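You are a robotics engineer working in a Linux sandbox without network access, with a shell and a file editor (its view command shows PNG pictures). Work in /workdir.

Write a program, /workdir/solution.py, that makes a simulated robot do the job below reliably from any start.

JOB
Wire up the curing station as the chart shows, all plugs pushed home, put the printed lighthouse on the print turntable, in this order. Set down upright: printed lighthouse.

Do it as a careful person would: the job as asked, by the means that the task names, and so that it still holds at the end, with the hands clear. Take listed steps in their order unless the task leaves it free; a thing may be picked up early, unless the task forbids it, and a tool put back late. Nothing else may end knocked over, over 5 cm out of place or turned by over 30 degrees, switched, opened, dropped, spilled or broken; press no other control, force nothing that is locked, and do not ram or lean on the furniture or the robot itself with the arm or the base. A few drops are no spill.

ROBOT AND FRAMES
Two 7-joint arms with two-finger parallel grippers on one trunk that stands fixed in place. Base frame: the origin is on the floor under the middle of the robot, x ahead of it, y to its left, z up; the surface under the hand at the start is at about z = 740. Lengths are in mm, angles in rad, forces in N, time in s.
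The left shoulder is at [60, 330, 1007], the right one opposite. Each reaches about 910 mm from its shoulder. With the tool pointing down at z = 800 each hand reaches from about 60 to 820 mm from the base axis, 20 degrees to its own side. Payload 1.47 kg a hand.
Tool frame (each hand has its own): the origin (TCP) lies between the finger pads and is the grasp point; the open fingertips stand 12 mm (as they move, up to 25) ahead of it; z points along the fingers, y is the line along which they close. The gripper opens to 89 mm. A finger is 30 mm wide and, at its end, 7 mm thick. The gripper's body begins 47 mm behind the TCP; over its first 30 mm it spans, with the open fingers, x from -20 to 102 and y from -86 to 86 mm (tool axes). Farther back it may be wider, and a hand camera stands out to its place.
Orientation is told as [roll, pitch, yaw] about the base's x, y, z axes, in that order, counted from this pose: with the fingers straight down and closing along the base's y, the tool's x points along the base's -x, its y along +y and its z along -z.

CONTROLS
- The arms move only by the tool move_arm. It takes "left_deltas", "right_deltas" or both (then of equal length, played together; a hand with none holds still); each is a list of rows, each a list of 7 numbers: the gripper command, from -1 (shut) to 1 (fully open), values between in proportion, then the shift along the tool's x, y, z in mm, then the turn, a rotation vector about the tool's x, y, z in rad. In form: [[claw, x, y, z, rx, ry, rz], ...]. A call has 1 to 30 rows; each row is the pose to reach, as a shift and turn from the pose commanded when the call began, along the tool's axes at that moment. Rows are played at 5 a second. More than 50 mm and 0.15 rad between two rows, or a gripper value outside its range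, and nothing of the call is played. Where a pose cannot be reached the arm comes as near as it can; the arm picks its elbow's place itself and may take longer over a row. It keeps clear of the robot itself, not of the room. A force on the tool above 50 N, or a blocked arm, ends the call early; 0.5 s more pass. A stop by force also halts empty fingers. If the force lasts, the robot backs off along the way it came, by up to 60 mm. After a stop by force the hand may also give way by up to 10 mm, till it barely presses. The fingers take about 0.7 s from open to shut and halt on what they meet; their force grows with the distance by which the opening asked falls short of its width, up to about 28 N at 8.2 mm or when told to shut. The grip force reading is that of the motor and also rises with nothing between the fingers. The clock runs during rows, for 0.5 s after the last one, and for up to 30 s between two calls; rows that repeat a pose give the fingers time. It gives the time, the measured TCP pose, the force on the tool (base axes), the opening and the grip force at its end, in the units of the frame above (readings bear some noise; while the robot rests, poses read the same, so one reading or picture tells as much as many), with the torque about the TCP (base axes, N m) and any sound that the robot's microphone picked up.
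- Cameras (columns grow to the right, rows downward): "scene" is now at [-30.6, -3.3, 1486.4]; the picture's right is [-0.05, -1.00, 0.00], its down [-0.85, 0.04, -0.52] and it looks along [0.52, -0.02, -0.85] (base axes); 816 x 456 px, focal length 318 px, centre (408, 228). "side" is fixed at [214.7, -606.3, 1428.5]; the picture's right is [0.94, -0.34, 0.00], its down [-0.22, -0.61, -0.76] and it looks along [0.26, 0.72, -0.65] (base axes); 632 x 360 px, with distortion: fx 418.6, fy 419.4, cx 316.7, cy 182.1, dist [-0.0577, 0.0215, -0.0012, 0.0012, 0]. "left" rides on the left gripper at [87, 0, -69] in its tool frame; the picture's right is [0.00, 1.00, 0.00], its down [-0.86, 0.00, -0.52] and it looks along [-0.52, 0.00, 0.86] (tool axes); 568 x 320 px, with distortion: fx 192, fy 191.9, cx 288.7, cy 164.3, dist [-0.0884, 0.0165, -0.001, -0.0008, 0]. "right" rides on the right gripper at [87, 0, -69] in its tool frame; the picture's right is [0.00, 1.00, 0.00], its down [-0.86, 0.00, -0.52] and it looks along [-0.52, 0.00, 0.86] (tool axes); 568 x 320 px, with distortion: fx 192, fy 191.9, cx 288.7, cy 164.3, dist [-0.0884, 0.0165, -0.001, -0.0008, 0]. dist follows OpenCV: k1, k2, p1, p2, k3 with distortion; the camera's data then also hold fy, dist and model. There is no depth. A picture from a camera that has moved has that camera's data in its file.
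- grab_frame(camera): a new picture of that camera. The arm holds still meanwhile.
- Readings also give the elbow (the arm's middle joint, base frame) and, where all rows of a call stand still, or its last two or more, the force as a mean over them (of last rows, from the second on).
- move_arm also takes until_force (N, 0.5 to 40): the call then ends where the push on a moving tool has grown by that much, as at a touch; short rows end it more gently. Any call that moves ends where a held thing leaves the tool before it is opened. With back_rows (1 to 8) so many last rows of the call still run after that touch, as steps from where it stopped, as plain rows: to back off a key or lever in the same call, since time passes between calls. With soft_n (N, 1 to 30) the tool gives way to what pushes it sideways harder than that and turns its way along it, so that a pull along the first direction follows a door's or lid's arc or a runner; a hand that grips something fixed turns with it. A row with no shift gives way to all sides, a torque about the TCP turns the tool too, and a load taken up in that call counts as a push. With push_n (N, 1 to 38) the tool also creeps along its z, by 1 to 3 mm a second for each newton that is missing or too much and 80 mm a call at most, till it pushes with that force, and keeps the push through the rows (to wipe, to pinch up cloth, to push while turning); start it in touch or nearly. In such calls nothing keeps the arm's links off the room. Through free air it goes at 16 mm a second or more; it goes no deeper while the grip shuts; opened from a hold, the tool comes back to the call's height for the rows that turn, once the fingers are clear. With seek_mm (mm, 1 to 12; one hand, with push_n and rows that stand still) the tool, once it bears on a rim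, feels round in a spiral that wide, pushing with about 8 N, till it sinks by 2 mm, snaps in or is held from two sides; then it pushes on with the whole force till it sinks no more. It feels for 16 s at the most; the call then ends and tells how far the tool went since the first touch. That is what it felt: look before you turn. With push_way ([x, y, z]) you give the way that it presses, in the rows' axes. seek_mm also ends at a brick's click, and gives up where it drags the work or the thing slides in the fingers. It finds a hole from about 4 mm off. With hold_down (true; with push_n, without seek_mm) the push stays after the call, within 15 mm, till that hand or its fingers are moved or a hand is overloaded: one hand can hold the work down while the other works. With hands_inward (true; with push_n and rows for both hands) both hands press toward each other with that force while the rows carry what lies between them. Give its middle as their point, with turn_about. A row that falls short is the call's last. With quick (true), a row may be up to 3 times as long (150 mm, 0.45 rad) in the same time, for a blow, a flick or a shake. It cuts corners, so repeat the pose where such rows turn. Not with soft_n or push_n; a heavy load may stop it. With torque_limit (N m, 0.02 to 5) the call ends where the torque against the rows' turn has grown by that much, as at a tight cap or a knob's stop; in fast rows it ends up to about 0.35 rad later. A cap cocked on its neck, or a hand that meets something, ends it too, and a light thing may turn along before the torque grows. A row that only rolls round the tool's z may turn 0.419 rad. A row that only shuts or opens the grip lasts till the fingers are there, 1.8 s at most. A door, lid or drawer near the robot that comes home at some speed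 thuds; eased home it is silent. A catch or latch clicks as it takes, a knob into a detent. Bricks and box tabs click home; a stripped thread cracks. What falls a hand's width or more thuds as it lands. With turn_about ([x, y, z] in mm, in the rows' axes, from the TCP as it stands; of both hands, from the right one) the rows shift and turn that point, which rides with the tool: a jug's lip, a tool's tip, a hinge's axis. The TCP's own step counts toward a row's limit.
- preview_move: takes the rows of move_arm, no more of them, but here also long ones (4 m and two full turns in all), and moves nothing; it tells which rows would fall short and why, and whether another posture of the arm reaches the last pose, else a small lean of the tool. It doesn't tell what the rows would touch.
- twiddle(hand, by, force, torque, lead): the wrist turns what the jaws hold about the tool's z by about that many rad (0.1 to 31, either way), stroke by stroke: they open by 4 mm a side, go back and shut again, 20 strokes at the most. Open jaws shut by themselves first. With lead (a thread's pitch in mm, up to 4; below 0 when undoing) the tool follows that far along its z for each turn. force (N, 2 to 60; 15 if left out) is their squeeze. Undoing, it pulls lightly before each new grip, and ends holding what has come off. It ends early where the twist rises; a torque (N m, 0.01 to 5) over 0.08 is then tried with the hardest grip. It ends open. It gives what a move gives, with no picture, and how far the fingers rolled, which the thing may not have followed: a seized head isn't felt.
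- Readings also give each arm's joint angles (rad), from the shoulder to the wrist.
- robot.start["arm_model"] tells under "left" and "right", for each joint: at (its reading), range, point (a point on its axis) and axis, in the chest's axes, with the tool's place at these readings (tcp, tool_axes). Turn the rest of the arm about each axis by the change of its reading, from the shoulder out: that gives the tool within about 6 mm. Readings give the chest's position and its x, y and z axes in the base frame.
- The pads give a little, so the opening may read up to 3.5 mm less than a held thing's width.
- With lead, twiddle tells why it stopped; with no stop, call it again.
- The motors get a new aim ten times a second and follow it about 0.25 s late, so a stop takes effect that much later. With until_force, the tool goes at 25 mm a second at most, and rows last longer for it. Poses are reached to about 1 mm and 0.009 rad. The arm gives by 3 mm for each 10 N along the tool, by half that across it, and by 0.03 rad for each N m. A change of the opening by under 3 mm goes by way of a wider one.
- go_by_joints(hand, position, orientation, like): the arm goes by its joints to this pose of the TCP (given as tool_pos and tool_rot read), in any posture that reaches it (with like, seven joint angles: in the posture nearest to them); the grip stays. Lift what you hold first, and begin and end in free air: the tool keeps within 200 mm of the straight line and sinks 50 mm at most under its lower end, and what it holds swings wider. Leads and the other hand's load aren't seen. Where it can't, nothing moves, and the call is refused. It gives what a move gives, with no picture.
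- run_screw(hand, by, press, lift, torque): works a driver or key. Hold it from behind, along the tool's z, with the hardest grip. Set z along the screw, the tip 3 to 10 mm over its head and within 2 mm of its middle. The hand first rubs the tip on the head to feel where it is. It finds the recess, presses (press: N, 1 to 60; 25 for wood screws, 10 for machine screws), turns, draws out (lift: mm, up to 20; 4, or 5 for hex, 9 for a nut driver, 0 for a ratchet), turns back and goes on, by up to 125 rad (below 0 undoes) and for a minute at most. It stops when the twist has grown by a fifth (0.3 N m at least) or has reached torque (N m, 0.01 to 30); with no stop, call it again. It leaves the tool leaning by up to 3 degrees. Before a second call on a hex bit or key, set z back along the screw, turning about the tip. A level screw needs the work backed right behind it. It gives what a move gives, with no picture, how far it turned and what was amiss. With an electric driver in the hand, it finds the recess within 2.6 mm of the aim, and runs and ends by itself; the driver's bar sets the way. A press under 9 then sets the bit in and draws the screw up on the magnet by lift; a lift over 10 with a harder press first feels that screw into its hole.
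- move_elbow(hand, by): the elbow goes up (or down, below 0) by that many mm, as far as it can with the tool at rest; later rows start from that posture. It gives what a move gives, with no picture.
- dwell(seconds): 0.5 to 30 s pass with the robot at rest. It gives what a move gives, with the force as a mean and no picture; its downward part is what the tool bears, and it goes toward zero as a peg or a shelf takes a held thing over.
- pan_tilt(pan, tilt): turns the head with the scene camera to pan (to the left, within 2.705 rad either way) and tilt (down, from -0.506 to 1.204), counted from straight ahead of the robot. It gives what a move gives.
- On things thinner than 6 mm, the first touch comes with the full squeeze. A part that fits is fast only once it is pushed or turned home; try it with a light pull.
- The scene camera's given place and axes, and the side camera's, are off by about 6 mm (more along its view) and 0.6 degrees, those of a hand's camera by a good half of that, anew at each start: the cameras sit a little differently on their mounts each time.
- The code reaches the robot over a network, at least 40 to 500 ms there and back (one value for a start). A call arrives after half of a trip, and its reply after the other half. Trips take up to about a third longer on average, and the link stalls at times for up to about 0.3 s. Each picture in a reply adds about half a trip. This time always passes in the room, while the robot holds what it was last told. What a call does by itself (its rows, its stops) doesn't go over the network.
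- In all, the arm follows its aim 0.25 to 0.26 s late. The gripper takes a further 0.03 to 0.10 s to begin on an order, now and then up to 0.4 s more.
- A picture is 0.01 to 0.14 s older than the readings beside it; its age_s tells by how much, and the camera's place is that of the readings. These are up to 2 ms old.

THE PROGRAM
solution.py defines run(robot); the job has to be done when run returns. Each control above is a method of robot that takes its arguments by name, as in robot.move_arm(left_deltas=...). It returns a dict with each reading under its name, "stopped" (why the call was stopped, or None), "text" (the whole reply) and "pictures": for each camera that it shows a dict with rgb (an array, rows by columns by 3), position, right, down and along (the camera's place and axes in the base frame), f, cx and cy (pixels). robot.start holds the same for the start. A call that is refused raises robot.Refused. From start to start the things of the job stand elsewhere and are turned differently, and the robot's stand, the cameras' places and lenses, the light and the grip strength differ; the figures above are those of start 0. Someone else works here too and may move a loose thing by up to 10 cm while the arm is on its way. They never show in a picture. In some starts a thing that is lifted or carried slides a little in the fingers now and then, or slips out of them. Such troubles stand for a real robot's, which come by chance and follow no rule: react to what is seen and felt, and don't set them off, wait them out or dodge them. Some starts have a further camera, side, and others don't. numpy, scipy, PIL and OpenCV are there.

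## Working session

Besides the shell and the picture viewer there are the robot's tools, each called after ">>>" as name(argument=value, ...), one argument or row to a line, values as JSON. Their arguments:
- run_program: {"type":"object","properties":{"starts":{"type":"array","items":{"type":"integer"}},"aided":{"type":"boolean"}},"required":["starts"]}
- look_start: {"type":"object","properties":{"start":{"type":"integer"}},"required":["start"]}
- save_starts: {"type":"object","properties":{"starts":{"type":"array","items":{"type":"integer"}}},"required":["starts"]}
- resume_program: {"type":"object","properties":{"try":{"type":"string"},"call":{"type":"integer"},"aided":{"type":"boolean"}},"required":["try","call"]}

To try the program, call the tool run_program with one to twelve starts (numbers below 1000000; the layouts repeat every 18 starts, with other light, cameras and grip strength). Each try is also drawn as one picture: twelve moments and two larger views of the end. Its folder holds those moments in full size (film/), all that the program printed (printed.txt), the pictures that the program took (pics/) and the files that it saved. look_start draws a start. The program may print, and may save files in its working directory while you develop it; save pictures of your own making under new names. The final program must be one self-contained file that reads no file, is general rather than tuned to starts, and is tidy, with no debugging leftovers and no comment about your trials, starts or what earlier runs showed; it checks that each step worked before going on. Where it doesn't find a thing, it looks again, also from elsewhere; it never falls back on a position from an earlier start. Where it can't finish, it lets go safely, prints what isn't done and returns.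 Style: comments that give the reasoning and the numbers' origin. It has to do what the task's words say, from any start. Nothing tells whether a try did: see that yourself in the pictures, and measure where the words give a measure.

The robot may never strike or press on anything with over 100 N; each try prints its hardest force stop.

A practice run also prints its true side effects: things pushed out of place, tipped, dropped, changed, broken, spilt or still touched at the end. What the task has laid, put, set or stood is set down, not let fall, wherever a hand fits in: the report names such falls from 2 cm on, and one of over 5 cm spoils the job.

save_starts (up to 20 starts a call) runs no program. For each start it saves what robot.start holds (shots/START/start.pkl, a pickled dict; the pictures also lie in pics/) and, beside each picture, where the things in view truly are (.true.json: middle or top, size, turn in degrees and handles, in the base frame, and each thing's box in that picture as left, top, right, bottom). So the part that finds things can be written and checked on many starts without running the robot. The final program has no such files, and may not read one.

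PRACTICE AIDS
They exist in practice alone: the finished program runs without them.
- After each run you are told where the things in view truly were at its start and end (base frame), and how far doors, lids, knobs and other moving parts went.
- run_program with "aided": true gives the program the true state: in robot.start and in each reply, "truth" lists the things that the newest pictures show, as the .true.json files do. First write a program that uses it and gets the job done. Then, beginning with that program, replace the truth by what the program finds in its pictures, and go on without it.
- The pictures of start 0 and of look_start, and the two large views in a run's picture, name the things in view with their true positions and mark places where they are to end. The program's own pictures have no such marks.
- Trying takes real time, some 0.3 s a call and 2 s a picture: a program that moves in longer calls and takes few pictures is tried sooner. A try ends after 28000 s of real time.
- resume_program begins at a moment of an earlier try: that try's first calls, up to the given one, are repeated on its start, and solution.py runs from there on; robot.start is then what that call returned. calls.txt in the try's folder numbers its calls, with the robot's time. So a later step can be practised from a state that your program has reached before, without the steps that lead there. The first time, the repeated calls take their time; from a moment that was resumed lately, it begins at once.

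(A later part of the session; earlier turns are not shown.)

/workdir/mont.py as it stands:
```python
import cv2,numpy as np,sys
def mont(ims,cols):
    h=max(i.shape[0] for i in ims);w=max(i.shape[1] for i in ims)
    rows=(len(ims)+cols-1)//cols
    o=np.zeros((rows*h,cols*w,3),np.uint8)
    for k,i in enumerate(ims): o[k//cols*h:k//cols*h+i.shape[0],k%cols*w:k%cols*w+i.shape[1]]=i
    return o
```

```bash
cd /workdir && cat build.py brief.py dev.py; ls runs | tail -30
```

```text
import glob,sys,re
src=''.join(open(f).read() for f in sorted(glob.glob('/workdir/src/*.py')))
if len(sys.argv)>2: src+=open(sys.argv[2]).read()
if sys.argv[1]=='dev': src+=open('/workdir/devtail.py').read()
else: src=''.join(l for l in src.splitlines(True) if not l.rstrip().endswith('#dbg'))
compile(src,'solution.py','exec')
open('/workdir/solution.py','w').write(src); print(len(src.splitlines()),'lines')
import sys,re,glob
# python3 brief.py RUN [from [to]]  -- steps with call numbers
d=sorted(glob.glob(f'/workdir/runs/{sys.argv[1]}'))[-1]
lo,hi=(list(map(int,sys.argv[2:]))+[0,99999][len(sys.argv)-2:])
n=0; prev=''
for l in open(d+'/dbg.txt').read().splitlines():
    m=re.match(r'\s+#(\d+)',l)
    if m:
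        n=int(m.group(1))
        if lo<=n<=hi and ('thud' in l or 'above 50' in l or 'exceed' in l): print(l.strip()[:200])
        continue
    if not lo<=n<=hi: continue
    if l.startswith('      TRUE'):
        if prev.startswith('SURVEY'):
            print('   T',re.sub(r'\.\d','',l[11:]).replace(' r0)',')').replace(' r-0)',')'))
    elif l.startswith(('STEP','>>','SURVEY','   home','   grasp','   SEEK','   seat','   tower')) or "Error" in l or l.startswith("   plan"): print(n,re.sub(r'\.0\b','',l)[:170])
    prev=l
import glob,pickle,json,time,os,sys
_src=''.join(open(f).read() for f in sorted(glob.glob('/workdir/src/*.py')))+open('/workdir/devtail.py').read()
open('/tmp/SRC.py','w').write(_src); exec(compile(_src,'/tmp/SRC.py','exec')); print=_print
np.set_printoptions(suppress=True,precision=2,linewidth=170)
from mont import mont
def ld(n): return pickle.load(open(sorted(glob.glob(f'/workdir/runs/{n}'))[-1]+'/log.pkl','rb'))
def outline(view,shape,frame,im,sc,off=(0,0),col=(0,255,255)):
    for part in shape.parts:
        c=view.project(frame.outer(part)); h=cv2.convexHull(c.astype(np.float32)).reshape(-1,2)
        cv2.polylines(im,[np.round(((h-off)+.5)*sc*16-8).astype(np.int32)],True,col,1,cv2.LINE_AA,4)
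def crop(view,shape,frame,half=40,sc=4,others=()):
    c=np.round(view.project(frame.place)).astype(int)-half
    big=cv2.copyMakeBorder(view.rgb[:,:,::-1],400,400,400,400,0)
    c=np.clip(c,-390,[800,600])
    im=cv2.resize(big[c[1]+400:c[1]+400+2*half,c[0]+400:c[0]+400+2*half],None,fx=sc,fy=sc,interpolation=cv2.INTER_CUBIC)
    for o in others: outline(view,shape,o,im,sc,c,(255,0,255))
    outline(view,shape,frame,im,sc,c); return np.ascontiguousarray(im[::-1,::-1])
def calls(run):
    d=sorted(glob.glob(f'/workdir/runs/{run}'))[-1]
    return d,pickle.load(open(d+'/calls.pkl','rb'))
def picture(d,C,i):
    (cam,p),=C[i][2]['pictures'].items()
    files=sorted((f for f in glob.glob(f'{d}/pics/*.png') if not os.path.basename(f).startswith('000')),key=lambda f:int(os.path.basename(f).split('_')[0]))
    order=[k for k,c in enumerate(C) if k and c[2].get('pictures')]
    f=files[len(files)-len(order)+order.index(i)]; assert cam in f,(f,cam)
    return cam,dict(p,rgb=cv2.imread(f)[:,:,::-1].copy())
def show(run,idx,sc=1.0,cols=3,box=None):
    d,C=calls(run); ims=[]
    for i in idx:
        cam,p=picture(d,C,i); im=p['rgb'][:,:,::-1]
        if cam in HANDS: im=im[::-1,::-1]
        if box: im=im[box[1]:box[3],box[0]:box[2]]
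        im=cv2.resize(im,None,fx=sc,fy=sc,interpolation=cv2.INTER_CUBIC); cv2.putText(im,f'{i}{cam[0]}',(5,20),0,.7,(255,0,255),2); ims.append(im)
    cv2.imwrite('/workdir/v/s.png',mont(ims,cols))
def lviews(n):
    D=pickle.load(open(f'/workdir/runs/011_start{n}/views.pkl','rb'))
    st={h:Frame(*D['station'][h]) for h in HANDS}
    return [View(p,st[h],D['mount'][h]) for h,p,t in D['shots']],D,st
def topview(v,x0,x1,y0,y1,k,z=3.):
    P=grid([0,0,z],[1,0,0],np.arange(x1,x0,-k),[0,1,0],np.arange(y1,y0,-k))
    return np.clip(v.at_points(v.balanced,P,how=cv2.INTER_CUBIC)[:,:,::-1]*190,0,255).astype(np.uint8).copy()
BGR={'red':(0,0,160),'yellow':(0,140,200),'green':(0,110,0),'blue':(160,0,0)}
def rviews(run,k):
    d,C=calls(run); S=pickle.load(open(d+'/surveys.pkl','rb'))[k]; V=[]
    for i in (S['call']-1,S['call']):
        h,p=picture(d,C,i); V.append(View(p,Frame(*S['station'][h]),S['mount'][h]))
    return V,S
def story(run,ks=None,k=2.0,cols=4,box=(-350,0,-340,420)):
    d,C=calls(run); A=pickle.load(open(d+'/surveys.pkl','rb')); out=[]
    px=lambda z:np.round(np.stack([(box[3]-np.imag(z))/k,(box[1]-np.real(z))/k],-1)).astype(np.int32)
    for n in ks or range(len(A)):
        V,S=rviews(run,n); ims=[topview(v,*box,k,2.) for v in V]; h=int(box[3]/k)
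        im=np.concatenate([ims[0][:,:h],ims[1][:,h:]],1); im=(im*.7+70).astype(np.uint8)
        for c,P in S['courses'].items(): cv2.polylines(im,[px(flat(P))],False,BGR[c],1,cv2.LINE_AA)
        for (a,b),m in S['below'].items():
            for s in m[0]: cv2.circle(im,tuple(px(flat(along(S['courses'][a],s)))),4,BGR[b],2)
        if n and 'foretold' in A[n-1]:
            for q in px(A[n-1]['foretold']): cv2.circle(im,tuple(q),1,(0,0,0),-1)
        cv2.putText(im,f"{n} #{S['call']} next {S.get('move','')} {'' if S.get('free',458)>457 else int(S['free'])}",(3,im.shape[0]-5),0,.5,(255,0,255),1); out.append(im)
    cv2.imwrite('/workdir/v/s.png',mont(out,cols))
020_start300
020_start301
020_start302
020_start303
020_start304
020_start305
020_start306
020_start307
020_start308
020_start309
020_start310
020_start311
021_start301
022_start300
022_start301
022_start302
022_start304
022_start310
023_start312
023_start313
023_start314
023_start315
023_start316
023_start317
023_start318
023_start319
023_start320
023_start321
023_start322
023_start323
```

```bash
cd /workdir && cat runs/023_start313/printed.txt | head -50; tail -60 runs/023_start313/dbg.txt | cut -c1-260; cat devtail.py
```

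```text
Pushing the yellow plug home again.
Pushing the green plug home again.
Pushing the yellow plug home again.
Trying anew: the lighthouse is no longer where it was.
Trying anew: the hand met something beside the lighthouse.
Trying anew: stopped in row 2 (left hand): the arm was blocked (arm near the other arm); the commanded pose is now the measured one.
Trying anew: stopped in row 2 (left hand): the arm was blocked (arm near the other arm); the commanded pose is now the measured one.
Trying anew: stopped in row 2 (left hand): the arm was blocked (arm near the other arm); the commanded pose is now the measured one.
Trying anew: an arm fell short of its goal.
Trying anew: an arm fell short of its goal.
Trying anew: an arm fell short of its goal.
Trying anew: an arm fell short of its goal.
Trying anew: an arm fell short of its goal.
Giving up: the lighthouse could not be moved. Not done: the lighthouse.
cpu 162 s, wall 38:44 +2096
     #410 PIC right
   seat blue -23.0 out 0.34 (-14.3 -23.1 35.8 y-1 r0) 0.94
   seat yellow -69.0 out 0.91 (-14.9 -69.1 35.8 y0 r0) 0.92
     #411 t840 r to (-48.4 -46.6 140.0 y0 r7) -> (-47.0 -47.8 139.4 y0 r7) F [0.9, -0.1, -0.1] gap 0.0   
     #412 t842 r to (-50.0 -230.0 105.0 y0 r7) -> (-48.2 -228.2 106.3 y-0 r7) F [0.6, 0.6, -0.6] gap 0.0   
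     #413 PIC right
   seat green -170.0 out 2.26 (-16.3 -170.1 35.8 y0 r0) 0.92
   seat yellow -290.0 out 1.78 (-15.8 -289.9 35.8 y-1 r0) 0.9
     #414 t844 l to (-175.0 280.0 185.0 y0 r0) -> (-176.3 280.3 184.3 y0 r-0) F [0.0, 1.3, 0.1] gap 0.0   
     #415 PIC left
   tower [((-117.6 363.1 -0.0 y0 r90), 0.91)]
     #416 t846 r to (-203.2 -366.1 310.6 y-0 r-0) -> (-202.5 -366.3 310.4 y-0 r-0) F [-0.2, 0.3, 0.0] gap 0.0   
   POSTURE right [0.166, 0.264, 0.819, 1.649, -0.199, 1.318, -2.128] None
   preview {'right hand would fall short': 'row 5, 6, 7, 8 (row 5: the arm is stretched; short by 27.0 mm and 0.017 rad; another posture of the arm reaches the last pose)'}
   preview {'right hand would fall short': 'row 5, 6, 7, 8 (row 5: the arm is stretched; short by 27.0 mm and 0.017 rad; another posture of the arm reaches the last pose)'}
   preview every row is in reach
HAUL right (-117.6 363.1 41.0 y62 r17) (42.5 -170.0 117.0 y14 r17)
     #421 t852 r to (-117.6 363.1 140.0 y62 r17) -> (-119.3 362.0 140.1 y61 r17) F [0.2, 0.2, -0.4] gap 47.8   
     #422 t855 r to (-117.6 363.1 96.0 y62 r17) -> (-113.9 365.4 97.4 y62 r17) F [0.2, -0.4, -0.6] gap 47.8 {'until_force': 3.0}  
     #423 PIC right
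   tower (-115.3 375.7 -0.0 y0 r90) 0.06
     #424 t856 r to (-113.9 365.4 97.4 y62 r17) -> (-114.0 365.4 97.6 y62 r17) F [-0.2, -0.7, -0.6] gap 47.8   
     #425 t858 r to (-114.0 365.4 152.6 y62 r17) -> (-114.8 363.1 152.5 y62 r17) F [0.2, -0.1, 0.1] gap 48.4   
>> Trying anew: the lighthouse is no longer where it was.
     #426 t862 l to (-175.0 280.0 185.0 y0 r0) -> (-172.6 277.0 183.4 y0 r-0) F [0.5, 0.1, -0.3] gap 0.0   
     #427 PIC left
   tower [((-160.4 400.3 -0.0 y0 r90), 0.9)]
     #428 t864 r to (-203.2 -366.1 310.6 y-0 r-0) -> (-201.4 -366.2 310.8 y-0 r0) F [-0.5, -0.1, -0.2] gap 48.3   
   POSTURE right [0.162, 0.264, 0.82, 1.649, -0.195, 1.316, -2.128] None
   preview {'right hand would fall short': 'row 6, 7, 8, 9, 26 (row 6: the arm would meet the other arm; short by 40.0 mm and 0.07 rad; another posture of the arm reaches the last pose)'}
   preview {'right hand would fall short': 'row 6, 7, 8, 9 (row 6: the arm would meet the other arm; short by 40.0 mm and 0.07 rad; another posture of the arm reaches the last pose)'}
   preview every row is in reach
HAUL right (-160.4 400.3 41.9 y26 r29) (42.5 -170.0 117.9 y14 r29)
     #433 t869 r to (-160.4 400.3 140.0 y26 r29) -> (-159.1 399.1 139.8 y26 r29) F [0.0, -0.1, 0.5] gap 48.3   
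     #434 t872 r to (-160.4 400.3 96.9 y26 r29) -> (-161.4 400.9 97.2 y26 r29) F [0.2, 0.9, 1.1] gap 48.3 {'until_force': 3.0}  
     #435 PIC right
   tower (-159.4 400.4 -0.0 y0 r90) 0.9
     #436 t875 r to (-159.4 400.4 41.9 y26 r29) -> (-160.3 400.8 60.8 y26 r28) F [0.0, -0.5, 0.4] gap 48.3 {'until_force': 3.0} stopped in row 11 (right hand): the force on the tool changed by as much as 
     #437 t876 r to (-160.3 400.8 60.8 y26 r28) -> (-160.2 401.0 61.2 y26 r28) F [0.3, 0.2, 0.3] gap 48.3   
     #438 t877 r to (-160.2 401.0 116.2 y26 r28) -> (-160.2 401.6 117.9 y26 r28) F [-0.8, -0.2, -0.2] gap 48.4   
>> Trying anew: the hand met something beside the lighthouse.
     #439 t878 l to (-175.0 280.0 185.0 y0 r0) -> (-201.4 431.8 307.3 y0 r0) F [-0.1, -1.4, 1.1] gap 0.0  stopped in row 2 (left hand): the arm was blocked (arm near the other arm); {'left hand out of reach, approached as far as the arm can': 'row 1 (row 1: th
>> Trying anew: stopped in row 2 (left hand): the arm was blocked (arm near the other arm); the commanded pose is now the measured one.
     #440 t879 l to (-175.0 280.0 185.0 y0 r0) -> (-201.4 431.4 306.6 y0 r0) F [-0.2, 0.0, -0.8] gap 0.0  stopped in row 2 (left hand): the arm was blocked (arm near the other arm); {'left hand out of reach, approached as far as the arm can': 'row 1 (row 1: th
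>> Trying anew: stopped in row 2 (left hand): the arm was blocked (arm near the other arm); the commanded pose is now the measured one.
     #441 t880 l to (-175.0 280.0 185.0 y0 r0) -> (-200.6 427.2 303.6 y0 r0) F [0.0, -0.5, 0.9] gap 0.0  stopped in row 2 (left hand): the arm was blocked (arm near the other arm); {'left hand out of reach, approached as far as the arm can': 'row 1 (row 1: the
>> Trying anew: stopped in row 2 (left hand): the arm was blocked (arm near the other arm); the commanded pose is now the measured one.
     #442 t881 l to (-175.0 280.0 185.0 y0 r0) -> (-198.2 415.0 294.2 y0 r0) F [0.4, 0.2, 0.5] gap 0.0   {'left hand out of reach, approached as far as the arm can': 'row 1 (row 1: the arm would meet the other arm; short by 20.0 mm and 0.0 rad)', 'right hand o
>> Trying anew: an arm fell short of its goal.
     #443 t882 l to (-175.0 280.0 185.0 y0 r0) -> (-197.9 415.8 294.0 y0 r0) F [-0.1, -0.1, -0.6] gap 0.0   {'left hand out of reach, approached as far as the arm can': 'row 1 (row 1: the arm would meet the other arm; short by 46.0 mm and 0.0 rad)', 'right han
>> Trying anew: an arm fell short of its goal.
     #444 t882 l to (-175.0 280.0 185.0 y0 r0) -> (-198.0 415.7 294.0 y0 r0) F [0.2, 1.0, -0.8] gap 0.0   {'left hand out of reach, approached as far as the arm can': 'row 1 (row 1: the arm would meet the other arm; short by 43.0 mm and 0.0 rad)', 'right hand 
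>> Trying anew: an arm fell short of its goal.
     #445 t883 l to (-175.0 280.0 185.0 y0 r0) -> (-197.9 415.7 294.0 y0 r0) F [0.7, 0.2, -0.1] gap 0.0   {'left hand out of reach, approached as far as the arm can': 'row 1 (row 1: the arm would meet the other arm; short by 43.0 mm and 0.0 rad)', 'right hand 
>> Trying anew: an arm fell short of its goal.
     #446 t884 l to (-175.0 280.0 185.0 y0 r0) -> (-198.0 415.7 294.0 y0 r0) F [-0.1, 0.2, -0.6] gap 0.0   {'left hand out of reach, approached as far as the arm can': 'row 1 (row 1: the arm would meet the other arm; short by 43.0 mm and 0.0 rad)', 'right hand
>> Trying anew: an arm fell short of its goal.
>> Giving up: the lighthouse could not be moved. Not done: the lighthouse.
     #447 t888 l to (-202.1 434.5 309.7 y0 r0) -> (-199.9 433.9 309.8 y0 r0) F [0.1, -1.0, -0.3] gap 0.0   
     #448 t889 r to (-203.2 -366.1 310.6 y-0 r-0) -> (-202.6 -364.9 311.9 y-0 r0) F [0.3, 0.1, -0.1] gap 48.3   


# ================= development only
import pickle as _pickle, time as _time, traceback as _tb
Frame.__repr__ = lambda f: '(%.1f %.1f %.1f y%.0f r%.0f)' % (*f.place, np.degrees(f.yaw), np.degrees(f.rise))
Wiring.ROUNDS = 24
STATE = {'truth': None, 'lines': []}
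def dbg(*a):
    line = ' '.join(str(x) for x in a)
    STATE['lines'].append(line)
    if STATE.get('live'):
        with open('dbg.txt', 'a') as f: f.write(line + '\n')
def dbg_move(arms, ways, options):
    r = arms.reading
    h = list(ways)[0]
    dbg('     #%d t%.0f' % (STATE.get('calls', 0), r['clock']), h[0], 'to', ways[h][-1], '->', arms.grip(h), 'F', r[h + '_wrist_force'], 'gap', r[h + '_finger_gap'],
        {k: v for k, v in options.items() if k != 'push_way'} or '', (r['stopped'] or '')[:75].replace('the force on the tool changed by as much as was ask', 'TOUCH'),
        {k: v for k, v in r.items() if not k.startswith(('left_', 'right_', 'chest', 'head', 'text', 'truth', 'pictures', 'clock', 'stopped', 'left joints', 'right joints', 'stops'))} or '')
def true_frame(t):
    s = STATE['station']
    if 'plug' in t['name']:
        return s.relate(Frame(t['centre'], euler(0, np.radians(t['tilt'] - 90), np.radians(t['yaw'] + 90))))
    return s.relate(Frame(t['centre'], euler(0, np.radians(t['tilt'] - 90), np.radians(t['yaw']))))
def dbg_truth(arms, what='plug', hand=None):
    if not STATE['truth']: return
    STATE.setdefault('station', arms.station['right'])
    out = []
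    for t in STATE['truth']:
        if what in t['name'] and 'lead' not in t['name'] and ('plug' in t['name'] or what == 'lighthouse'):
            f = true_frame(t)
            if hand:
                f = arms.grip(hand).relate(f)
                if norm(f.place) > 50: continue
            out.append(t['name'][0] + repr(f))
    dbg('      TRUE', *out)
def _short(m): return m.colour[0] + 'LR'[m.end] + ('' if m.goal.seated else '(%d,%d)' % (m.goal.place.real, m.goal.place.imag)) + ('^(%d,%d)' % (m.landing.place.real, m.landing.place.imag) if m.landing else '')
def dbg_plan(beam):
    for total, spent, moves, _ in beam[:1]: dbg('   plan %.1f' % total, *map(_short, moves))
def dbg_survey(arms, survey):
    dbg('SURVEY filled', sorted(survey.filled), 'under', {a[0] + b[0]: [int(s) for s in m] for (a, b), m in survey.below.items() if m.size}); dbg_truth(arms)
    STATE.setdefault('surveys', []).append(dict(call=STATE.get('calls'), courses=survey.courses, below={k: (m,) for k, m in survey.below.items()},
        plugs={c: [(p.place, p.axes) for p in ps] for c, ps in survey.plugs.items()}, filled=survey.filled, sockets=survey.sockets,
        station={h: (f.place, f.axes) for h, f in arms.station.items()}, mount=arms.mount))
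    _pickle.dump(STATE['surveys'], open('surveys.pkl', 'wb'))
def dbg_step(step, planner, survey):
    m = step.move; cost, after = planner.after(planner.start, m)
    dbg('STEP', step.hand, _short(m), step.plug, 'cost %.1f+%.1f' % (cost, step.cost), 'covered', survey.covered_at(m.colour).round(), 'BACKWARDS' * step.backwards)
    STATE['surveys'][-1].update(move=_short(m), colour=m.colour, foretold=after.lays[m.colour].course, full=tuple(m[:2]) + (tuple(m.goal), m.landing and tuple(m.landing)))
    _pickle.dump(STATE['surveys'], open('surveys.pkl', 'wb'))
class _Proxy:
    def __init__(s, robot):
        s._r = robot; s.start = robot.start; s.Refused = robot.Refused; s.log = [('start', {}, robot.start)]
    def save(s):
        slim = [(n, kw, {k: ({c: {a: b for a, b in q.items() if a != 'rgb'} for c, q in v.items()} if k == 'pictures' else v) for k, v in r.items()}) for n, kw, r in s.log]
        _pickle.dump(slim, open('calls.pkl', 'wb'))
    def __getattr__(s, name):
        def call(**kw):
            STATE['calls'] = STATE.get('calls', 0) + 1
            r = getattr(s._r, name)(**kw)
            if name == 'grab_frame':
                old = STATE['truth'] if s.log[-1][0] == 'grab_frame' and STATE['truth'] else []
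                STATE['truth'] = r.get('truth') and r['truth'] + [t for t in old if all(t['name'] != u['name'] or t.get('centre') != u.get('centre') for u in r['truth'])]
                dbg('     #%d PIC' % STATE['calls'], kw['camera'])
            s.log.append((name, kw, r))
            if name == 'grab_frame' or STATE['calls'] % 10 == 0 or 'cannot go on' in str(r.get('stopped')): s.save()
            return r
        return call
_run, _print = run, print
def print(*a):
    dbg('>>', *a); _print(*a)
def run(robot):
    STATE['live'] = True
    p = _Proxy(robot); t0 = _time.process_time(); w0 = _time.time()
    try:
        _run(p)
    except Exception:
        dbg(_tb.format_exc()); _print(_tb.format_exc()[-900:])
    finally:
        _print('cpu %.0f s, wall %s +%.0f' % (_time.process_time() - t0, _time.strftime('%M:%S', _time.gmtime(w0)), _time.time() - w0))
        p.save()
```

```bash
cd /workdir && cat src/b_view.py src/c_station.py src/d_shapes.py
```

```text
# ---------------------------------------------------------------- pictures
class View:
    """One picture with its camera, told in the station's frame."""

    def __init__(self, picture, station=Frame(), mount=np.zeros(6)):
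        self.rgb = picture['rgb']
        u, _, v = np.linalg.svd(np.array([picture['right'], picture['down'], picture['along']]).T)
        self.given = Frame(picture['position'], u @ v)
        self.focal = np.array([picture['f'], picture.get('fy', picture['f'])], float)
        self.centre = np.array([picture['cx'], picture['cy']], float)
        self.dist = np.array(picture.get('dist', np.zeros(5)), float)
        self._maps = {}
        self.place_in(station, mount)

    def place_in(self, station, mount=np.zeros(6)):
        """The mount (shift, rotation vector) corrects the camera's given pose."""
        self.camera = station.relate(self.given.nudged(mount))

    def project(self, points):
        """Pixels of points; those behind or far beside the camera fall off the picture."""
        local = self.camera.inner(points)
        depth = np.maximum(local[..., 2], 1e-3)
        x, y = np.clip(local[..., 0] / depth, -3, 3), np.clip(local[..., 1] / depth, -3, 3)
        k1, k2, p1, p2, k3 = self.dist
        r2 = x * x + y * y
        gain = 1 + r2 * (k1 + r2 * (k2 + r2 * k3))
        bent = np.stack([x * gain + 2 * p1 * x * y + p2 * (r2 + 2 * x * x),
                         y * gain + 2 * p2 * x * y + p1 * (r2 + 2 * y * y)], -1)
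        return bent * self.focal + self.centre

    def scale_at(self, point):
        """Pixels per mm."""
        return self.focal[0] / max(self.camera.inner(point)[2], 20.0)

    def at_pixels(self, image, pixels, outside=0.0, how=cv2.INTER_LINEAR):
        flat = pixels.reshape(-1, pixels.shape[-2], 2).astype(np.float32)
        values = cv2.remap(image, flat, None, how, borderMode=cv2.BORDER_CONSTANT, borderValue=(outside,) * 3)
        return values.reshape(pixels.shape[:-1] + image.shape[2:])

    def at_points(self, image, points, outside=0.0, how=cv2.INTER_LINEAR):
        return self.at_pixels(image, self.project(points), outside, how)

    @property
    def balanced(self):
        """The picture scaled so that its grey parts (bench, boxes, wall) are about (1, 1, 1)."""
        if 'balanced' not in self._maps:
            rgb = self.rgb.astype(np.float32)
            pixels = rgb[::3, ::3].reshape(-1, 3)
            pixels = pixels[pixels.max(1) > 0.5 * np.percentile(pixels.max(1), 80)]
            white = np.median(pixels, 0)
            for spread in (0.2, 0.08):
                scaled = pixels / white
                white = np.median(pixels[np.ptp(scaled, axis=1) < spread * scaled.max(1)], 0)
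            self._maps['balanced'] = rgb / white
        return self._maps['balanced']

    def colour(self, name):
        """How much of each pixel has this colour: about 1 on a lit plug, 0 on grey and black."""
        if name not in self._maps:
            hue, full, gate = COLOURS[name]
            r, g, b = np.moveaxis(self.balanced, -1, 0)
            along = ((r - (g + b) / 2) + 0.866j * (g - b)) * np.exp(-1j * np.radians(hue))
            # Faint pixels have a noisy hue, so the gate has a little room of its own there.
            excess = np.abs(along.imag) - np.tan(np.radians(gate)) * along.real - 0.02
            share = np.maximum(along.real, 0) / full * np.clip(1 - excess / 0.04, 0, 1)
            self._maps[name] = share.astype(np.float32)
        return self._maps[name]

    def hidden(self, name):
        """1 where a thing of this colour would not show.

        That is behind the black fingers or another colour, and before a device's coloured ring.
        """
        if ('hidden', name) not in self._maps:
            others = np.max([self.colour(other) for other in COLOURS if other != name], 0)
            cover = (others > 0.3) | ((self.balanced.max(2) < 0.3) & (self.colour(name) < 0.1))
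            cover = (ndimage.binary_dilation(cover, np.ones((3, 3))) & (self.colour(name) < 0.5)).astype(np.float32)
            for y in DEVICE_Y:
                self.paint(cover, ring_at(y) + turned_part((0.0, RING_RADIUS + 1.5)), 1.0)
            self._maps['hidden', name] = cover
        return self._maps['hidden', name]

    def paint(self, image, points, value):
        """Fills the outline of the points' hull, and one more pixel around it."""
        if self.camera.inner(points)[:, 2].min() > 20.0:
            outline = cv2.convexHull(np.round(self.project(points)).astype(np.int32))
            cv2.fillConvexPoly(image, outline, value)
            cv2.polylines(image, [outline], True, value, 2)


def grid(origin, row_axis, rows, column_axis, columns):
    """Points origin + row * row_axis + column * column_axis, as an array of rows by columns."""
    return (np.asarray(origin, float) + np.asarray(rows)[:, None, None] * np.asarray(row_axis)
            + np.asarray(columns)[None, :, None] * np.asarray(column_axis))


def peak_of(scores):
    """Row, column (to a fraction of a cell) and height of the highest score."""
    row, column = np.unravel_index(np.argmax(scores), scores.shape)
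    place = [float(row), float(column)]
    for axis, (index, line) in enumerate(((row, scores[:, column]), (column, scores[row]))):
        if 0 < index < len(line) - 1:
            before, here, after = line[index - 1:index + 2]
            place[axis] += 0.5 * (before - after) / min(before - 2 * here + after, -1e-9)
    return place[0], place[1], float(scores[row, column])


# ---------------------------------------------------------------- the station and its chart
def ring_at(y):
    return np.array([0.0, y, RING_Z])


def find_station(view):
    """The station's frame, roughly, from its four coloured socket rings in a scene picture."""
    step = 3.0
    view.place_in(Frame())
    xs, ys = np.arange(350.0, 900.0, step), np.arange(-750.0, 750.0, step)
    points = grid((BENCH_Z + RING_Z) * UP, AHEAD, xs, LEFT, ys)
    spots = []
    for name in LEADS:
        top = view.at_points(view.colour(name), points)
        spots.append(cv2.GaussianBlur(top, None, 1.5) - 2 * cv2.GaussianBlur(top, None, 7.0))
    spots = ndimage.maximum_filter(np.array(spots), (1, 3, 3))
    best = (0.0, None)
    for yaw in np.radians(np.arange(-12.0, 12.5, 0.5)):
        slots = np.array([np.roll(spots, (round(y * np.sin(yaw) / step), round(-y * np.cos(yaw) / step)), (1, 2))
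                          for y in DEVICE_Y]).clip(0, 0.6)
        # Each slot holds a ring and each colour fills a slot; the weakest of them counts most.
        both = np.concatenate([slots.max(0), slots.max(1)])
        row, column, score = peak_of(cv2.GaussianBlur(both.min(0) + 0.2 * both.mean(0), None, 1.0))
        if score > best[0]:
            best = (score, level_frame(xs[0] + step * row, ys[0] + step * column, BENCH_Z, yaw))
    if best[0] < 0.2:
        raise Trouble('the station is not in sight')
    view.place_in(best[1])
    return best[1]


def read_chart(view):
    """The leads' colours in the order of the chart's rows, which is that of ports 1 to 4."""
    step = 2.0
    # The chart leans behind the boxes; on an upright plane near it each lead is a long level bar.
    points = grid(150.0 * AHEAD, UP, np.arange(310.0, -10.0, -step), LEFT, np.arange(-330.0, 330.0, step))
    rows = {}
    for name in LEADS:
        drawn = ndimage.maximum_filter(view.at_points(view.colour(name), points), (5, 1))
        bar = ndimage.percentile_filter(drawn, 10, (1, 45))
        row, _, strength = peak_of(cv2.GaussianBlur(bar, None, 2.0))
        if strength < 0.2:
            raise Trouble(f'the chart\'s {name} row is not in sight')
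        rows[name] = row * step
    if np.diff(sorted(rows.values())).min() < 20.0:
        raise Trouble('the chart\'s rows cannot be told apart')
    return sorted(LEADS, key=rows.get)


def ring_match(view, depth, low_y, high_y, reach):
    """Likeness to a socket (dark hole, mid-tone ring, white face) over the plane x = depth."""
    step, half = 0.5, 29
    radius = np.hypot(*np.mgrid[-half:half + 1, -half:half + 1]) * step
    pattern = np.clip(radius - HOLE_RADIUS + 0.5, 0, 1) + np.clip(radius - RING_RADIUS + 0.5, 0, 1)
    margin = reach + half * step
    zs, ys = RING_Z + np.arange(-margin, margin + step, step), np.arange(low_y - margin, high_y + margin + step, step)
    front = view.at_points(view.balanced.min(2), grid(depth * AHEAD, UP, zs, LEFT, ys), how=cv2.INTER_CUBIC)
    return cv2.matchTemplate(front, pattern.astype(np.float32), cv2.TM_CCOEFF_NORMED), zs[half:-half], ys[half:-half]


def shift_station(view, station):
    """The rough station moved so that its eight sockets fall on the rings in a hand's picture."""
    view.place_in(station)
    shifts = np.arange(-36.0, 37.0)
    best = (0.0, None)
    for depth in shifts[::6]:
        scores, _, ys = ring_match(view, depth, min(SOCKET_Y) + shifts[0], max(SOCKET_Y) + shifts[-1], 12.0)
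        line = ndimage.maximum_filter1d(np.maximum(scores.max(0) - 0.6, 0), 9)
        total = ndimage.gaussian_filter1d(sum(np.interp(shifts + y, ys, line) for y in SOCKET_Y), 2)
        if total.max() > best[0]:
            best = (total.max(), station.carry(Frame([depth, shifts[total.argmax()], 0.0])))
    if best[0] < 1.0:
        raise Trouble('the sockets are not in sight')
    return best[1]


def rings_seen(view, reach=14.0):
    """Where on the plane of the fronts each socket shows that is clear in the picture."""
    found = {}
    for y in SOCKET_Y:
        scores, zs, ys = ring_match(view, 0.0, y, y, reach)
        row, column, score = peak_of(scores)
        if score > 0.88:
            found[y] = np.array([0.0, np.interp(column, range(len(ys)), ys), np.interp(row, range(len(zs)), zs)])
    return found


def calibrate(views, station):
    """The station's frame and the camera's mount that agree with all sightings by one hand.

    A hand camera's given pose is some mm off.  Views with the hand turned and leaned differently
    tell that error from the station's place.  Each arm gets its own frame, which takes up the
    errors of that arm.
    """
    sightings = []
    for view in views:
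        view.place_in(station)
        found = rings_seen(view)
        if found:
            sightings.append((view, [ring_at(y) for y in found], view.project(list(found.values()))))
    if sum(len(rings) for _, rings, _ in sightings) < 12:
        raise Trouble('too few sockets were seen')
    spread = np.array([4.0] * 3 + [0.007] * 3)      # the stated mounting error, mm and rad

    def misses(x):
        for view in views:
            view.place_in(level_frame(*x[:4]), x[4:] * spread)
        parts = [(view.project(rings) - pixels).ravel() for view, rings, pixels in sightings]
        return np.concatenate(parts + [0.15 * x[4:]])

    start = np.concatenate([station.place, [station.yaw], np.zeros(6)])
    best = least_squares(misses, start, x_scale='jac', loss='soft_l1', f_scale=0.3).x
    if np.median(np.abs(misses(best))) > 0.4:       # px; a right match leaves about 0.1
        raise Trouble('the sightings of the sockets disagree')
    return level_frame(*best[:4]), best[4:] * spread


def ring_colours(views):
    """Which device socket belongs to each lead: its ring has the lead's colour."""
    angles = np.linspace(0, 2 * np.pi, 16, endpoint=False)[:, None]
    points = np.array([ring_at(y) + 7.5 * (np.cos(angles) * UP + np.sin(angles) * LEFT) for y in DEVICE_Y])
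    devices = {}
    for name in LEADS:
        shares = np.max([np.median(v.at_points(v.colour(name), points), 1) for v in views], 0)
        if shares.max() < 0.4:
            raise Trouble(f'no device has a {name} socket')
        devices[name] = DEVICE_Y[int(shares.argmax())]
    return devices


# ---------------------------------------------------------------- shapes fitted to pictures
def rounded_box(half, radius):
    """Points whose hull is a box with rounded edges."""
    ways = [way for way in itertools.product((0, 1), repeat=3) if any(way)]
    corner = np.array([np.array(half) - radius + radius * np.array(way) / norm(way) for way in ways])
    return np.concatenate([corner * signs for signs in itertools.product((-1, 1), repeat=3)])


def turned_part(*profile):
    """Points whose hull is a solid of revolution about x, from pairs of x and radius."""
    angles = np.linspace(0, 2 * np.pi, 14, endpoint=False)
    return np.array([[x, radius * np.cos(a), radius * np.sin(a)] for x, radius in profile for a in angles])


class Shape:
    """Convex parts in a thing's own frame.  A tail is drawn, but its surroundings are not judged."""

    def __init__(self, parts, tail=()):
        self.parts, self.drawn = list(parts), list(parts) + list(tail)


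# A plug's frame: origin in the middle of its body, x towards the pin.  Behind the body come the
# tapered strain relief and the cable.  The grey pin does not show against the bench.
PLUG_HALF_LENGTH, PLUG_HALF_WIDTH, PIN_TIP = 13.0, 7.0, 24.0
PLUG = Shape([rounded_box((PLUG_HALF_LENGTH, PLUG_HALF_WIDTH, PLUG_HALF_WIDTH), 2.0),
              turned_part((-13.0, 4.0), (-24.0, 2.5))], [turned_part((-24.0, 1.8), (-40.0, 1.8))])


# The lighthouse's frame: origin under its base, x up its axis.  Base, tower, gallery and roof.
TOWER_RADIUS = 16.0
TOWER = Shape([turned_part((0.0, TOWER_RADIUS), (6.0, TOWER_RADIUS)), turned_part((6.0, 12.0), (36.0, 9.5)),
               turned_part((35.0, 10.0), (39.0, 13.0), (43.0, 13.0)), turned_part((50.0, 9.0), (60.0, 0.5))])
UPRIGHT = euler(0.0, -np.pi / 2, 0.0)


def depth_inside(view, parts, frame, pixels):
    """How many px each pixel lies inside the outline of the parts (below 0: outside)."""
    depths = []
    for part in parts:
        corners = view.project(frame.outer(part))
        corners = corners[cv2.convexHull(corners.astype(np.float32), returnPoints=False).ravel()]
        edges = np.roll(corners, -1, 0) - corners
        normals = edges[:, ::-1] * (-1, 1) / np.maximum(np.linalg.norm(edges, axis=1), 1e-9)[:, None]
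        depths.append((pixels @ normals.T - (corners * normals).sum(1)).min(1))
    return np.max(depths, 0)


class Patch:
    """The pixels of a view on and around a thing, without those where it may be hidden."""

    def __init__(self, view, colour, shape, frame, margin):
        self.view, self.shape = view, shape
        self.scale = view.scale_at(frame.place)
        reach = margin * self.scale + 1.0
        corners = view.project(frame.outer(np.concatenate(shape.parts)))
        size = np.array(view.rgb.shape[1::-1])
        low = np.clip(corners.min(0) - reach, 0, size).astype(int)
        high = np.clip(corners.max(0) + reach + 1, 0, size).astype(int)
        pixels = np.mgrid[low[0]:high[0], low[1]:high[1]].reshape(2, -1).T
        pixels = pixels[view.hidden(colour)[pixels[:, 1], pixels[:, 0]] == 0]
        self.pixels = pixels[depth_inside(view, shape.parts, frame, pixels) > -reach]
        rows, columns = self.pixels[:, 1], self.pixels[:, 0]
        amount = view.colour(colour)[rows, columns]
        purity = amount / np.maximum(view.balanced[rows, columns].max(1), 0.15)
        lit, pure = np.percentile([amount, purity], 92, axis=1) if len(amount) else (1.0, 1.0)
        # Side faces have about 0.6 of the lit faces' colour; in deep shade only its purity is left.
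        self.seen = np.maximum(amount / (0.65 * np.clip(lit, 0.5, 1.1)), (purity / max(pure, 0.8) - 0.5) / 0.35).clip(0, 1)
        self.area = cv2.contourArea(cv2.convexHull(corners.astype(np.float32)))

    def drawn(self, frame):
        depth = depth_inside(self.view, self.shape.drawn, frame, self.pixels)
        return 0.5 + 0.5 * np.tanh((depth + 0.2) / 1.1)     # the lens blurs edges by about 1 px


def likeness(views, colour, shape, frame):
    """Near 1 where the shape is filled with the colour and has none around it in the worst view."""
    scores = []
    for view in views:
        patch = Patch(view, colour, shape, frame, 4.0)
        drawn = patch.drawn(frame)
        if drawn.sum() > 0.3 * patch.area > 0:
            inside, outside = np.maximum(drawn - 0.5, 0), np.maximum(0.2 - drawn, 0)
            scores.append(inside @ patch.seen / (inside.sum() + 1e-9) - 0.7 * outside @ patch.seen / (outside.sum() + 1e-9))
    return float(min(scores, default=0.0))


def fit_shape(views, colour, shape, start, spread, margins=(6.0, 3.5)):
    """The frame near start whose outline fits the views best.

    spread tells how far it may shift (mm) and turn (rad) along its own axes; 0 holds it.
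    """
    free = np.diag(np.array(spread, float))[np.array(spread) > 0]
    found = np.zeros(len(free))
    for margin in margins:
        patches = [Patch(view, colour, shape, start.nudged(found @ free), margin) for view in views]

        def misses(x):
            trial = start.nudged(x @ free)
            return np.concatenate([patch.drawn(trial) - patch.seen for patch in patches] + [0.7 * x])

        # An offset keeps the solver's steps and its first trust region from shrinking near zero.
        found = least_squares(lambda x: misses(x - 1.0), found + 1.0, diff_step=0.01, xtol=2e-3, ftol=1e-3,
                              max_nfev=20).x - 1.0
    return start.nudged(found @ free)
```

```bash
cd /workdir && cat src/e_bench.py src/e_survey.py; cat e2.py
```

```text
# ---------------------------------------------------------------- what lies on the bench
CELL, BENCH_EDGE = 2.0, -322.0
BENCH_XS, BENCH_YS = np.arange(-380.0, 0.0, CELL), np.arange(-440.0, 440.0, CELL)


def bench_level(z):
    return grid(z * UP, AHEAD, BENCH_XS, LEFT, BENCH_YS)


def agreed(views, colours, points, without=None):
    """For each colour, how well all views that see the points agree that it is there.

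    A plug's frame given as without is left out.
    """
    shares, hidden = [], []
    for view in views:
        pixels = view.project(points)
        blank = np.zeros(view.rgb.shape[:2], np.float32)
        for part in PLUG.parts if without is not None else ():
            view.paint(blank, without.outer(part), 1.0)
        shares.append([view.at_pixels(view.colour(name), pixels) for name in colours])
        hidden.append([view.at_pixels(np.maximum(view.hidden(name), blank), pixels, 1.0) for name in colours])
    shares, hidden = np.array(shares), np.array(hidden)
    return np.minimum(np.maximum(shares, hidden).min(0), (shares * (1 - hidden)).max(0))


def blobs(layers, heights, blur, count):
    """The middles of the thickest patches in maps of one colour at several heights."""
    # One view alone cannot tell the height, so the lowest is preferred.
    scores = np.array([cv2.GaussianBlur(layer, None, blur / CELL) - 0.003 * z for layer, z in zip(layers, heights)])
    best = scores.max(0)
    rows, columns = np.nonzero((best == ndimage.maximum_filter(best, 11)) & (best > 0.2))
    peaks = sorted(zip(rows, columns), key=lambda cell: -best[cell])[:count]
    return [np.array([BENCH_XS[row], BENCH_YS[column], heights[scores[:, row, column].argmax()]])
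            for row, column in peaks]


def plug_near(views, colour, place):
    """The plug that best explains a blob, and its likeness."""
    yaws = np.radians(np.arange(-180.0, 180.0, 20.0))
    rough = np.array([likeness(views, colour, PLUG, level_frame(*place, yaw)) for yaw in yaws])
    if rough.max() < 0.3:
        return Frame(place), 0.0
    # The body looks the same from both ends; after the fit the strain relief tells them apart.
    fits = [fit_shape(views, colour, PLUG, level_frame(*place, yaws[rough.argmax()] + turn), (6, 6, 3, 0, 0.1, 0.3))
            for turn in (0.0, np.pi)]
    return max(((fit, likeness(views, colour, PLUG, fit)) for fit in fits), key=lambda pair: pair[1])


def seat(y, out=0.0):
    """The frame of a plug that is this far out of home; at home its body is 1 mm off the front."""
    return Frame([-PLUG_HALF_LENGTH - 1.0 - out, y, PIN_Z])


def room_on_bench(views):
    """For each cell of the bench, the distance to the nearest thing that is not plain grey."""
    points = bench_level(3.0)
    taken = []
    for view in views:
        odd = (np.ptp(view.balanced, axis=2) > 0.17) | (view.balanced.max(2) < 0.3)
        taken.append(view.at_points(odd.astype(np.float32), points, 1.0) > 0.3)
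    return CELL * ndimage.distance_transform_edt(~np.all(taken, 0))


def stands(tower):
    return tower.rise > 1.0


def fit_tower(view, start):
    """The lighthouse's frame near start, on the same floor and standing or lying as that."""
    return fit_shape([view], 'purple', TOWER, start, (0, 10, 10, 0, 0, 0) if stands(start) else (10, 10, 0, 0, 0, 0.2), (12.0, 4.0))


def find_tower(views):
    """The lighthouse's frame: standing or lying on the bench, or standing on the turntable; else None."""
    heights = (15.0, 28.0)
    layers = [agreed(views, ['purple'], bench_level(z))[0] for z in heights]
    fits = []
    for x, y, z in [place * [1, 1, 0] for place in blobs(layers, heights, 7.0, 2)] + [TURNTABLE]:
        fits.append(fit_shape(views, 'purple', TOWER, Frame([x, y, z], UPRIGHT), (0, 15, 15, 0, 0, 0), (14, 8, 4)))
        if z > 0 or likeness(views, 'purple', TOWER, fits[-1]) > 0.82:
            break
        # Lying, it rests on the rims of its base and its gallery.
        lying = [level_frame(x, y, 14.5, yaw).nudged([-24.0, 0, 0, 0, 0.07, 0]) for yaw in np.arange(0, 6.2, 0.52)]
        lying.sort(key=lambda frame: -likeness(views, 'purple', TOWER, frame))
        fits += [fit_shape(views, 'purple', TOWER, raised(frame, 1.5), (12, 12, 0, 0, 0, 0.3), (10, 4)) for frame in lying[:3]]
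    # What seems to be inside the boxes is something on the line of sight to there.
    fits = [fit for fit in fits if fit.place[0] < -10.0 or norm(fit.place - TURNTABLE) < 30.0]
    scores = [likeness(views, 'purple', TOWER, fit) for fit in fits]
    dbg('   tower', [(fit, round(score, 2)) for fit, score in zip(fits, scores)])  #dbg
    return fits[np.argmax(scores)] if max(scores, default=0.0) > 0.62 else None


# ---------------------------------------------------------------- how the leads lie
# A lead's course runs from the nose of one plug to that of the other, in equal links.
LEAD_LENGTH, LINKS, CABLE_RADIUS = 458.0, 36, 1.8
PLUG_TAIL = 24.0            # from a plug's middle to the end of its strain relief
CABLE_LENGTH = LEAD_LENGTH - 2 * (PLUG_HALF_LENGTH + PLUG_TAIL)


def crossings(first, second):
    """Where two courses (complex x + iy) cross as seen from above: rows of how many links along each it is."""
    apart = second - first[:, None]
    # How far to the left of each link of the one course each point of the other lies.
    of_first = ((first[1:] - first[:-1]).conj()[:, None] * apart[:-1]).imag
    of_second = ((second[:-1] - second[1:]).conj() * apart[:, :-1]).imag
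    i, j = np.nonzero((of_first[:, :-1] * of_first[:, 1:] < 0) & (of_second[:-1] * of_second[1:] < 0))
    return np.stack([i + of_second[i, j] / (of_second[i, j] - of_second[i + 1, j]),
                     j + of_first[i, j] / (of_first[i, j] - of_first[i, j + 1])], -1)


def flat(points):
    """Places on the bench as complex numbers."""
    return points[..., 0] + 1j * points[..., 1]


def along(points, links):
    """The points of a course so many links from its start."""
    return np.stack([np.interp(links, range(len(points)), column) for column in points.T], -1)


def evenly(points, count):
    lengths = np.concatenate([[0.0], np.cumsum(np.linalg.norm(np.diff(points, axis=0), axis=1))])
    return along(points, np.interp(np.linspace(0, lengths[-1], count), lengths, range(len(points))))


def cheapest_way(costs, start, end):
    """The cost and the cells (rows, columns) of the cheapest way across a map of costs."""
    cells = np.arange(costs.size).reshape(costs.shape)
    pairs = ((cells[1:], cells[:-1], 1.0), (cells[:, 1:], cells[:, :-1], 1.0),
             (cells[1:, 1:], cells[:-1, :-1], 1.41), (cells[1:, :-1], cells[:-1, 1:], 1.41))
    here, there = (np.concatenate([pair[k].ravel() for pair in pairs]) for k in (0, 1))
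    lengths = np.concatenate([np.full(pair[0].size, pair[2]) for pair in pairs])
    graph = sparse.csr_matrix((lengths * (costs.flat[here] + costs.flat[there]), (here, there)), (costs.size,) * 2)
    totals, before = dijkstra(graph, False, cells[end], return_predecessors=True)
    way = [cells[start]]
    while way[-1] != cells[end]:
        way.append(before[way[-1]])
    return totals[cells[start]], np.unravel_index(way, costs.shape)


def along_sight(view, points, z):
    """The points moved along the view's lines of sight to the height z."""
    eye = view.camera.place
    return eye + (points - eye) * (z - eye[2]) / (points[..., 2:] - eye[2])


def turns(course):
    """The angles between the links of a course."""
    steps = np.diff(flat(course))
    return np.angle(steps[1:] / steps[:-1])


def distance_to(cells, shape):
    free = np.ones(shape, bool)
    free[cells] = False
    return CELL * ndimage.distance_transform_edt(free)


def spare(line):
    """How much of a cable a line from tail to tail leaves unexplained."""
    return CABLE_LENGTH - np.abs(np.diff(flat(evenly(line, 30)))).sum()


def with_loop(way, costs, shown, ground):
    """A way that is far too short for a cable has cut off a loop, which is put back in here."""
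    apart = distance_to(way, costs.shape)
    left_out = apart * shown * (apart < spare(ground[way]) / 2)
    if spare(ground[way]) < 70.0 or left_out.max() < 20.0:
        return ground[way]
    apex = np.unravel_index(left_out.argmax(), costs.shape)
    first, last = np.transpose(way)[[0, -1]]
    _, out = cheapest_way(costs, tuple(first), apex)
    used = (distance_to(out, costs.shape) < 5.0) & (apart > 10.0) & (distance_to(apex, costs.shape) > 10.0)
    cells = tuple(np.hstack([out, cheapest_way(costs + 3.0 * used, apex, tuple(last))[1]]))
    # The loop may run either way round; the cable takes the smoother one.
    line, loop = ground[cells], np.nonzero(apart[cells] > 3.0)[0]
    other = np.concatenate([line[:loop[0]], line[loop[0]:loop[-1]][::-1], line[loop[-1]:]])
    line = min(line, other, key=lambda line: np.sum(turns(evenly(line, 30)) ** 2))
    return min(ground[way], line, key=lambda line: abs(spare(line)))


def line_in(view, colour, plugs, tails):
    """The way from tail to tail that leaves the colour the least in one view, and its cost."""
    ground = bench_level(CABLE_RADIUS) + 20.0 * AHEAD       # raised things show farther off
    shown = view.at_points(view.colour(colour), ground).clip(0, 1)
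    covered, unseen = (view.at_points(gain * view.hidden(colour), ground, 1.0) for gain in (1, 0))
    # A gap is likeliest out of the picture or over the bench's edge, then behind something else.
    gaps = np.where((unseen > 0.5) | (ground[..., 0] < BENCH_EDGE), 0.3, 3.0 - 2.0 * covered)
    ends = [np.unravel_index(np.linalg.norm(ground - end, axis=2).argmin(), shown.shape)
            for end in along_sight(view, tails, CABLE_RADIUS)]
    costs = 0.05 * (1.1 - shown) + gaps * np.clip((0.3 - shown) / 0.2, 0, 1)
    cost, way = cheapest_way(costs, *ends)
    cable = (shown > 0.35) & (covered < 0.5) & (ground[..., 0] > BENCH_EDGE + 10.0)
    for plug in plugs:
        cable &= np.linalg.norm(ground - along_sight(view, plug.place, CABLE_RADIUS), axis=2) > PLUG_TAIL + 8.0
    line = with_loop(way, costs, cable, ground)
    return cost + 0.05 * max(spare(line) - 40.0, 0.0), line


class Survey:
    """What two or more views show of the leads: plugs, courses, and which lies over which."""
    HEIGHTS = (7.0, 13.0, 20.0, 28.0, 36.0, 46.0)

    def __init__(self, views, sockets):
        self.views, self.sockets = views, sockets
        self.filled = {y for colour in LEADS for y in sockets[colour]
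                       if max(likeness(views, colour, PLUG, seat(y, out)) for out in (0.0, 4.0)) > 0.55}
        layers = np.array([agreed(views, LEADS, bench_level(z)) for z in self.HEIGHTS]).swapaxes(0, 1)
        self.plugs, self.courses = {}, {}       # both from the end that belongs in the left socket
        for colour, layer in zip(LEADS, layers):
            loose = self.loose_plugs(colour, layer)
            plugs = [seat(y) if y in self.filled else loose.pop() if loose else None for y in sockets[colour]]
            if None in plugs:
                continue
            course = self.trace(colour, plugs)
            # A lead is bent to a U.  It is not twisted if the plug on the U's left goes to the left socket.
            if self.filled.isdisjoint(sockets[colour]) and turns(course).sum() < 0:
                plugs, course = plugs[::-1], course[::-1]
            self.plugs[colour], self.courses[colour] = plugs, course
        self.below = {}         # for each two leads, the links at which the first passes under the second
        for a, b in itertools.combinations(self.courses, 2):
            met, top = self.first_on_top(a, b)
            self.below[a, b], self.below[b, a] = met[~top, 0], met[top, 1]

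    def covered_at(self, colour):
        """The links at which a lead passes under others."""
        return np.concatenate([[]] + [links for (lower, _), links in self.below.items() if lower == colour])

    def loose_plugs(self, colour, layers):
        seated = [seat(y).place for y in self.sockets[colour] if y in self.filled]
        wanted, found = 2 - len(seated), []

        def is_new(place, known):
            # Where one view is blocked, a plug seems to be anywhere on the other's line of sight to it.
            return all(norm(place - other) > 12.0 and norm(along_sight(view, place, other[2]) - other) > 7.0
                       for view in self.views for other in known)

        for place in blobs(layers, self.HEIGHTS, 4.0, 7):
            if sum(score > 0.8 for score, _ in found) >= wanted:
                break
            known = seated + [plug.place for _, plug in found]
            if is_new(place, known):
                # A plug that seems raised may as well lie farther off, on the bench.
                places = [place] + [along_sight(view, place, PLUG_HALF_WIDTH) for view in self.views if place[2] > 15.0]
                plug, score = max((plug_near(self.views, colour, start) for start in places),
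                                  key=lambda fit: fit[1] - 0.005 * fit[0].place[2])
                if score > 0.55 and is_new(plug.place, known):
                    found.append((score, plug))
        for score, plug in found: dbg('  ', colour, plug, round(score, 2))  #dbg
        return [plug for _, plug in sorted(found, key=lambda pair: -pair[0])[:wanted]]

    def trace(self, colour, plugs):
        """A lead's course.  The view that shows most of it gives its line, the others its height."""
        tails = np.array([plug.outer([-PLUG_TAIL - 4.0, 0.0, 0.0]) for plug in plugs])
        _, line, view = min(((*line_in(view, colour, plugs, tails), view) for view in self.views), key=lambda found: found[0])
        line = evenly(ndimage.gaussian_filter1d(line, 1.5, 0, mode='nearest'), 2 + len(line) // 2)
        heights = np.arange(CABLE_RADIUS, 48.0, 1.5)
        points = along_sight(view, line[:, None], heights[:, None])
        misses = [1 - np.maximum(other.at_points(other.colour(colour), points) / 0.8,
                                 0.7 * other.at_points(other.hidden(colour), points, 1.0)).clip(0, 1)
                  for other in self.views if other is not view]
        ends = [(row, np.abs(heights - tail[2]).argmin()) for row, tail in zip((0, len(line) - 1), tails)]
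        # Where the views cannot tell the height, the cable is taken to sink to the bench.
        _, cells = cheapest_way(np.mean(misses, 0) + 0.5 + 0.006 * heights, *ends)
        cable = ndimage.gaussian_filter1d(points[cells], 1.0, 0, mode='nearest')
        noses = [plug.outer([[PLUG_HALF_LENGTH, 0.0, 0.0], [-PLUG_TAIL, 0.0, 0.0]]) for plug in plugs]
        return evenly(np.concatenate([noses[0], cable, noses[1][::-1]]), LINKS + 1)

    def broken(self, colour, link, reach, other):
        """How clearly the views show the other colour breaking this lead's line near a link."""
        points = along(self.courses[colour], np.clip(link + np.linspace(-reach, reach, 25), 0, LINKS))
        side = np.cross(UP, np.gradient(points, axis=0))
        side /= np.linalg.norm(side, axis=1, keepdims=True) + 1e-9
        strip = points[:, None] + np.arange(-3.5, 3.6, 0.7)[:, None] * side[:, None]
        total = weights = 1e-9
        for view in self.views:
            own, foreign = (view.at_points(view.colour(name), strip).max(1) for name in (colour, other))
            weight = view.scale_at(points[12]) ** 2 * min(own.max(), foreign.max(), 0.5)
            total += weight * np.max((1 - own / (own.max() + 1e-9)) * np.clip(foreign / 0.3, 0, 1))
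            weights += weight
        return total / weights

    def first_on_top(self, first, second):
        """The crossings of two leads, and for each whether the first lead is the upper one."""
        met = crossings(flat(self.courses[first]), flat(self.courses[second]))
        tops = []
        for s, t in met:
            # The stretch that is judged ends halfway to the next crossing of the same two.
            reach = np.clip(0.5 * np.abs(met[met[:, 0] != s, 0] - s).min(initial=9.0), 0.8, 1.6)
            higher = along(self.courses[first], s)[2] - along(self.courses[second], t)[2]
            score = self.broken(second, t, reach, first) - self.broken(first, s, reach, second) + (higher / 10.0) ** 3
            dbg('      cross', first, second, along(self.courses[first], s).round(), round(higher, 1), round(score, 2))  #dbg
            tops.append(score > 0)
        return met, np.array(tops, bool)


# experiment: bearings, then stow the lighthouse and bring it to the turntable (no wiring)
def run(robot):
    arms = Arms(robot)
    get_bearings(arms)
    L = Lighthouse(arms)
    print(L.bring(False), L.bring(True))
    arms.move_alone('right', arms.parked('right'))
```

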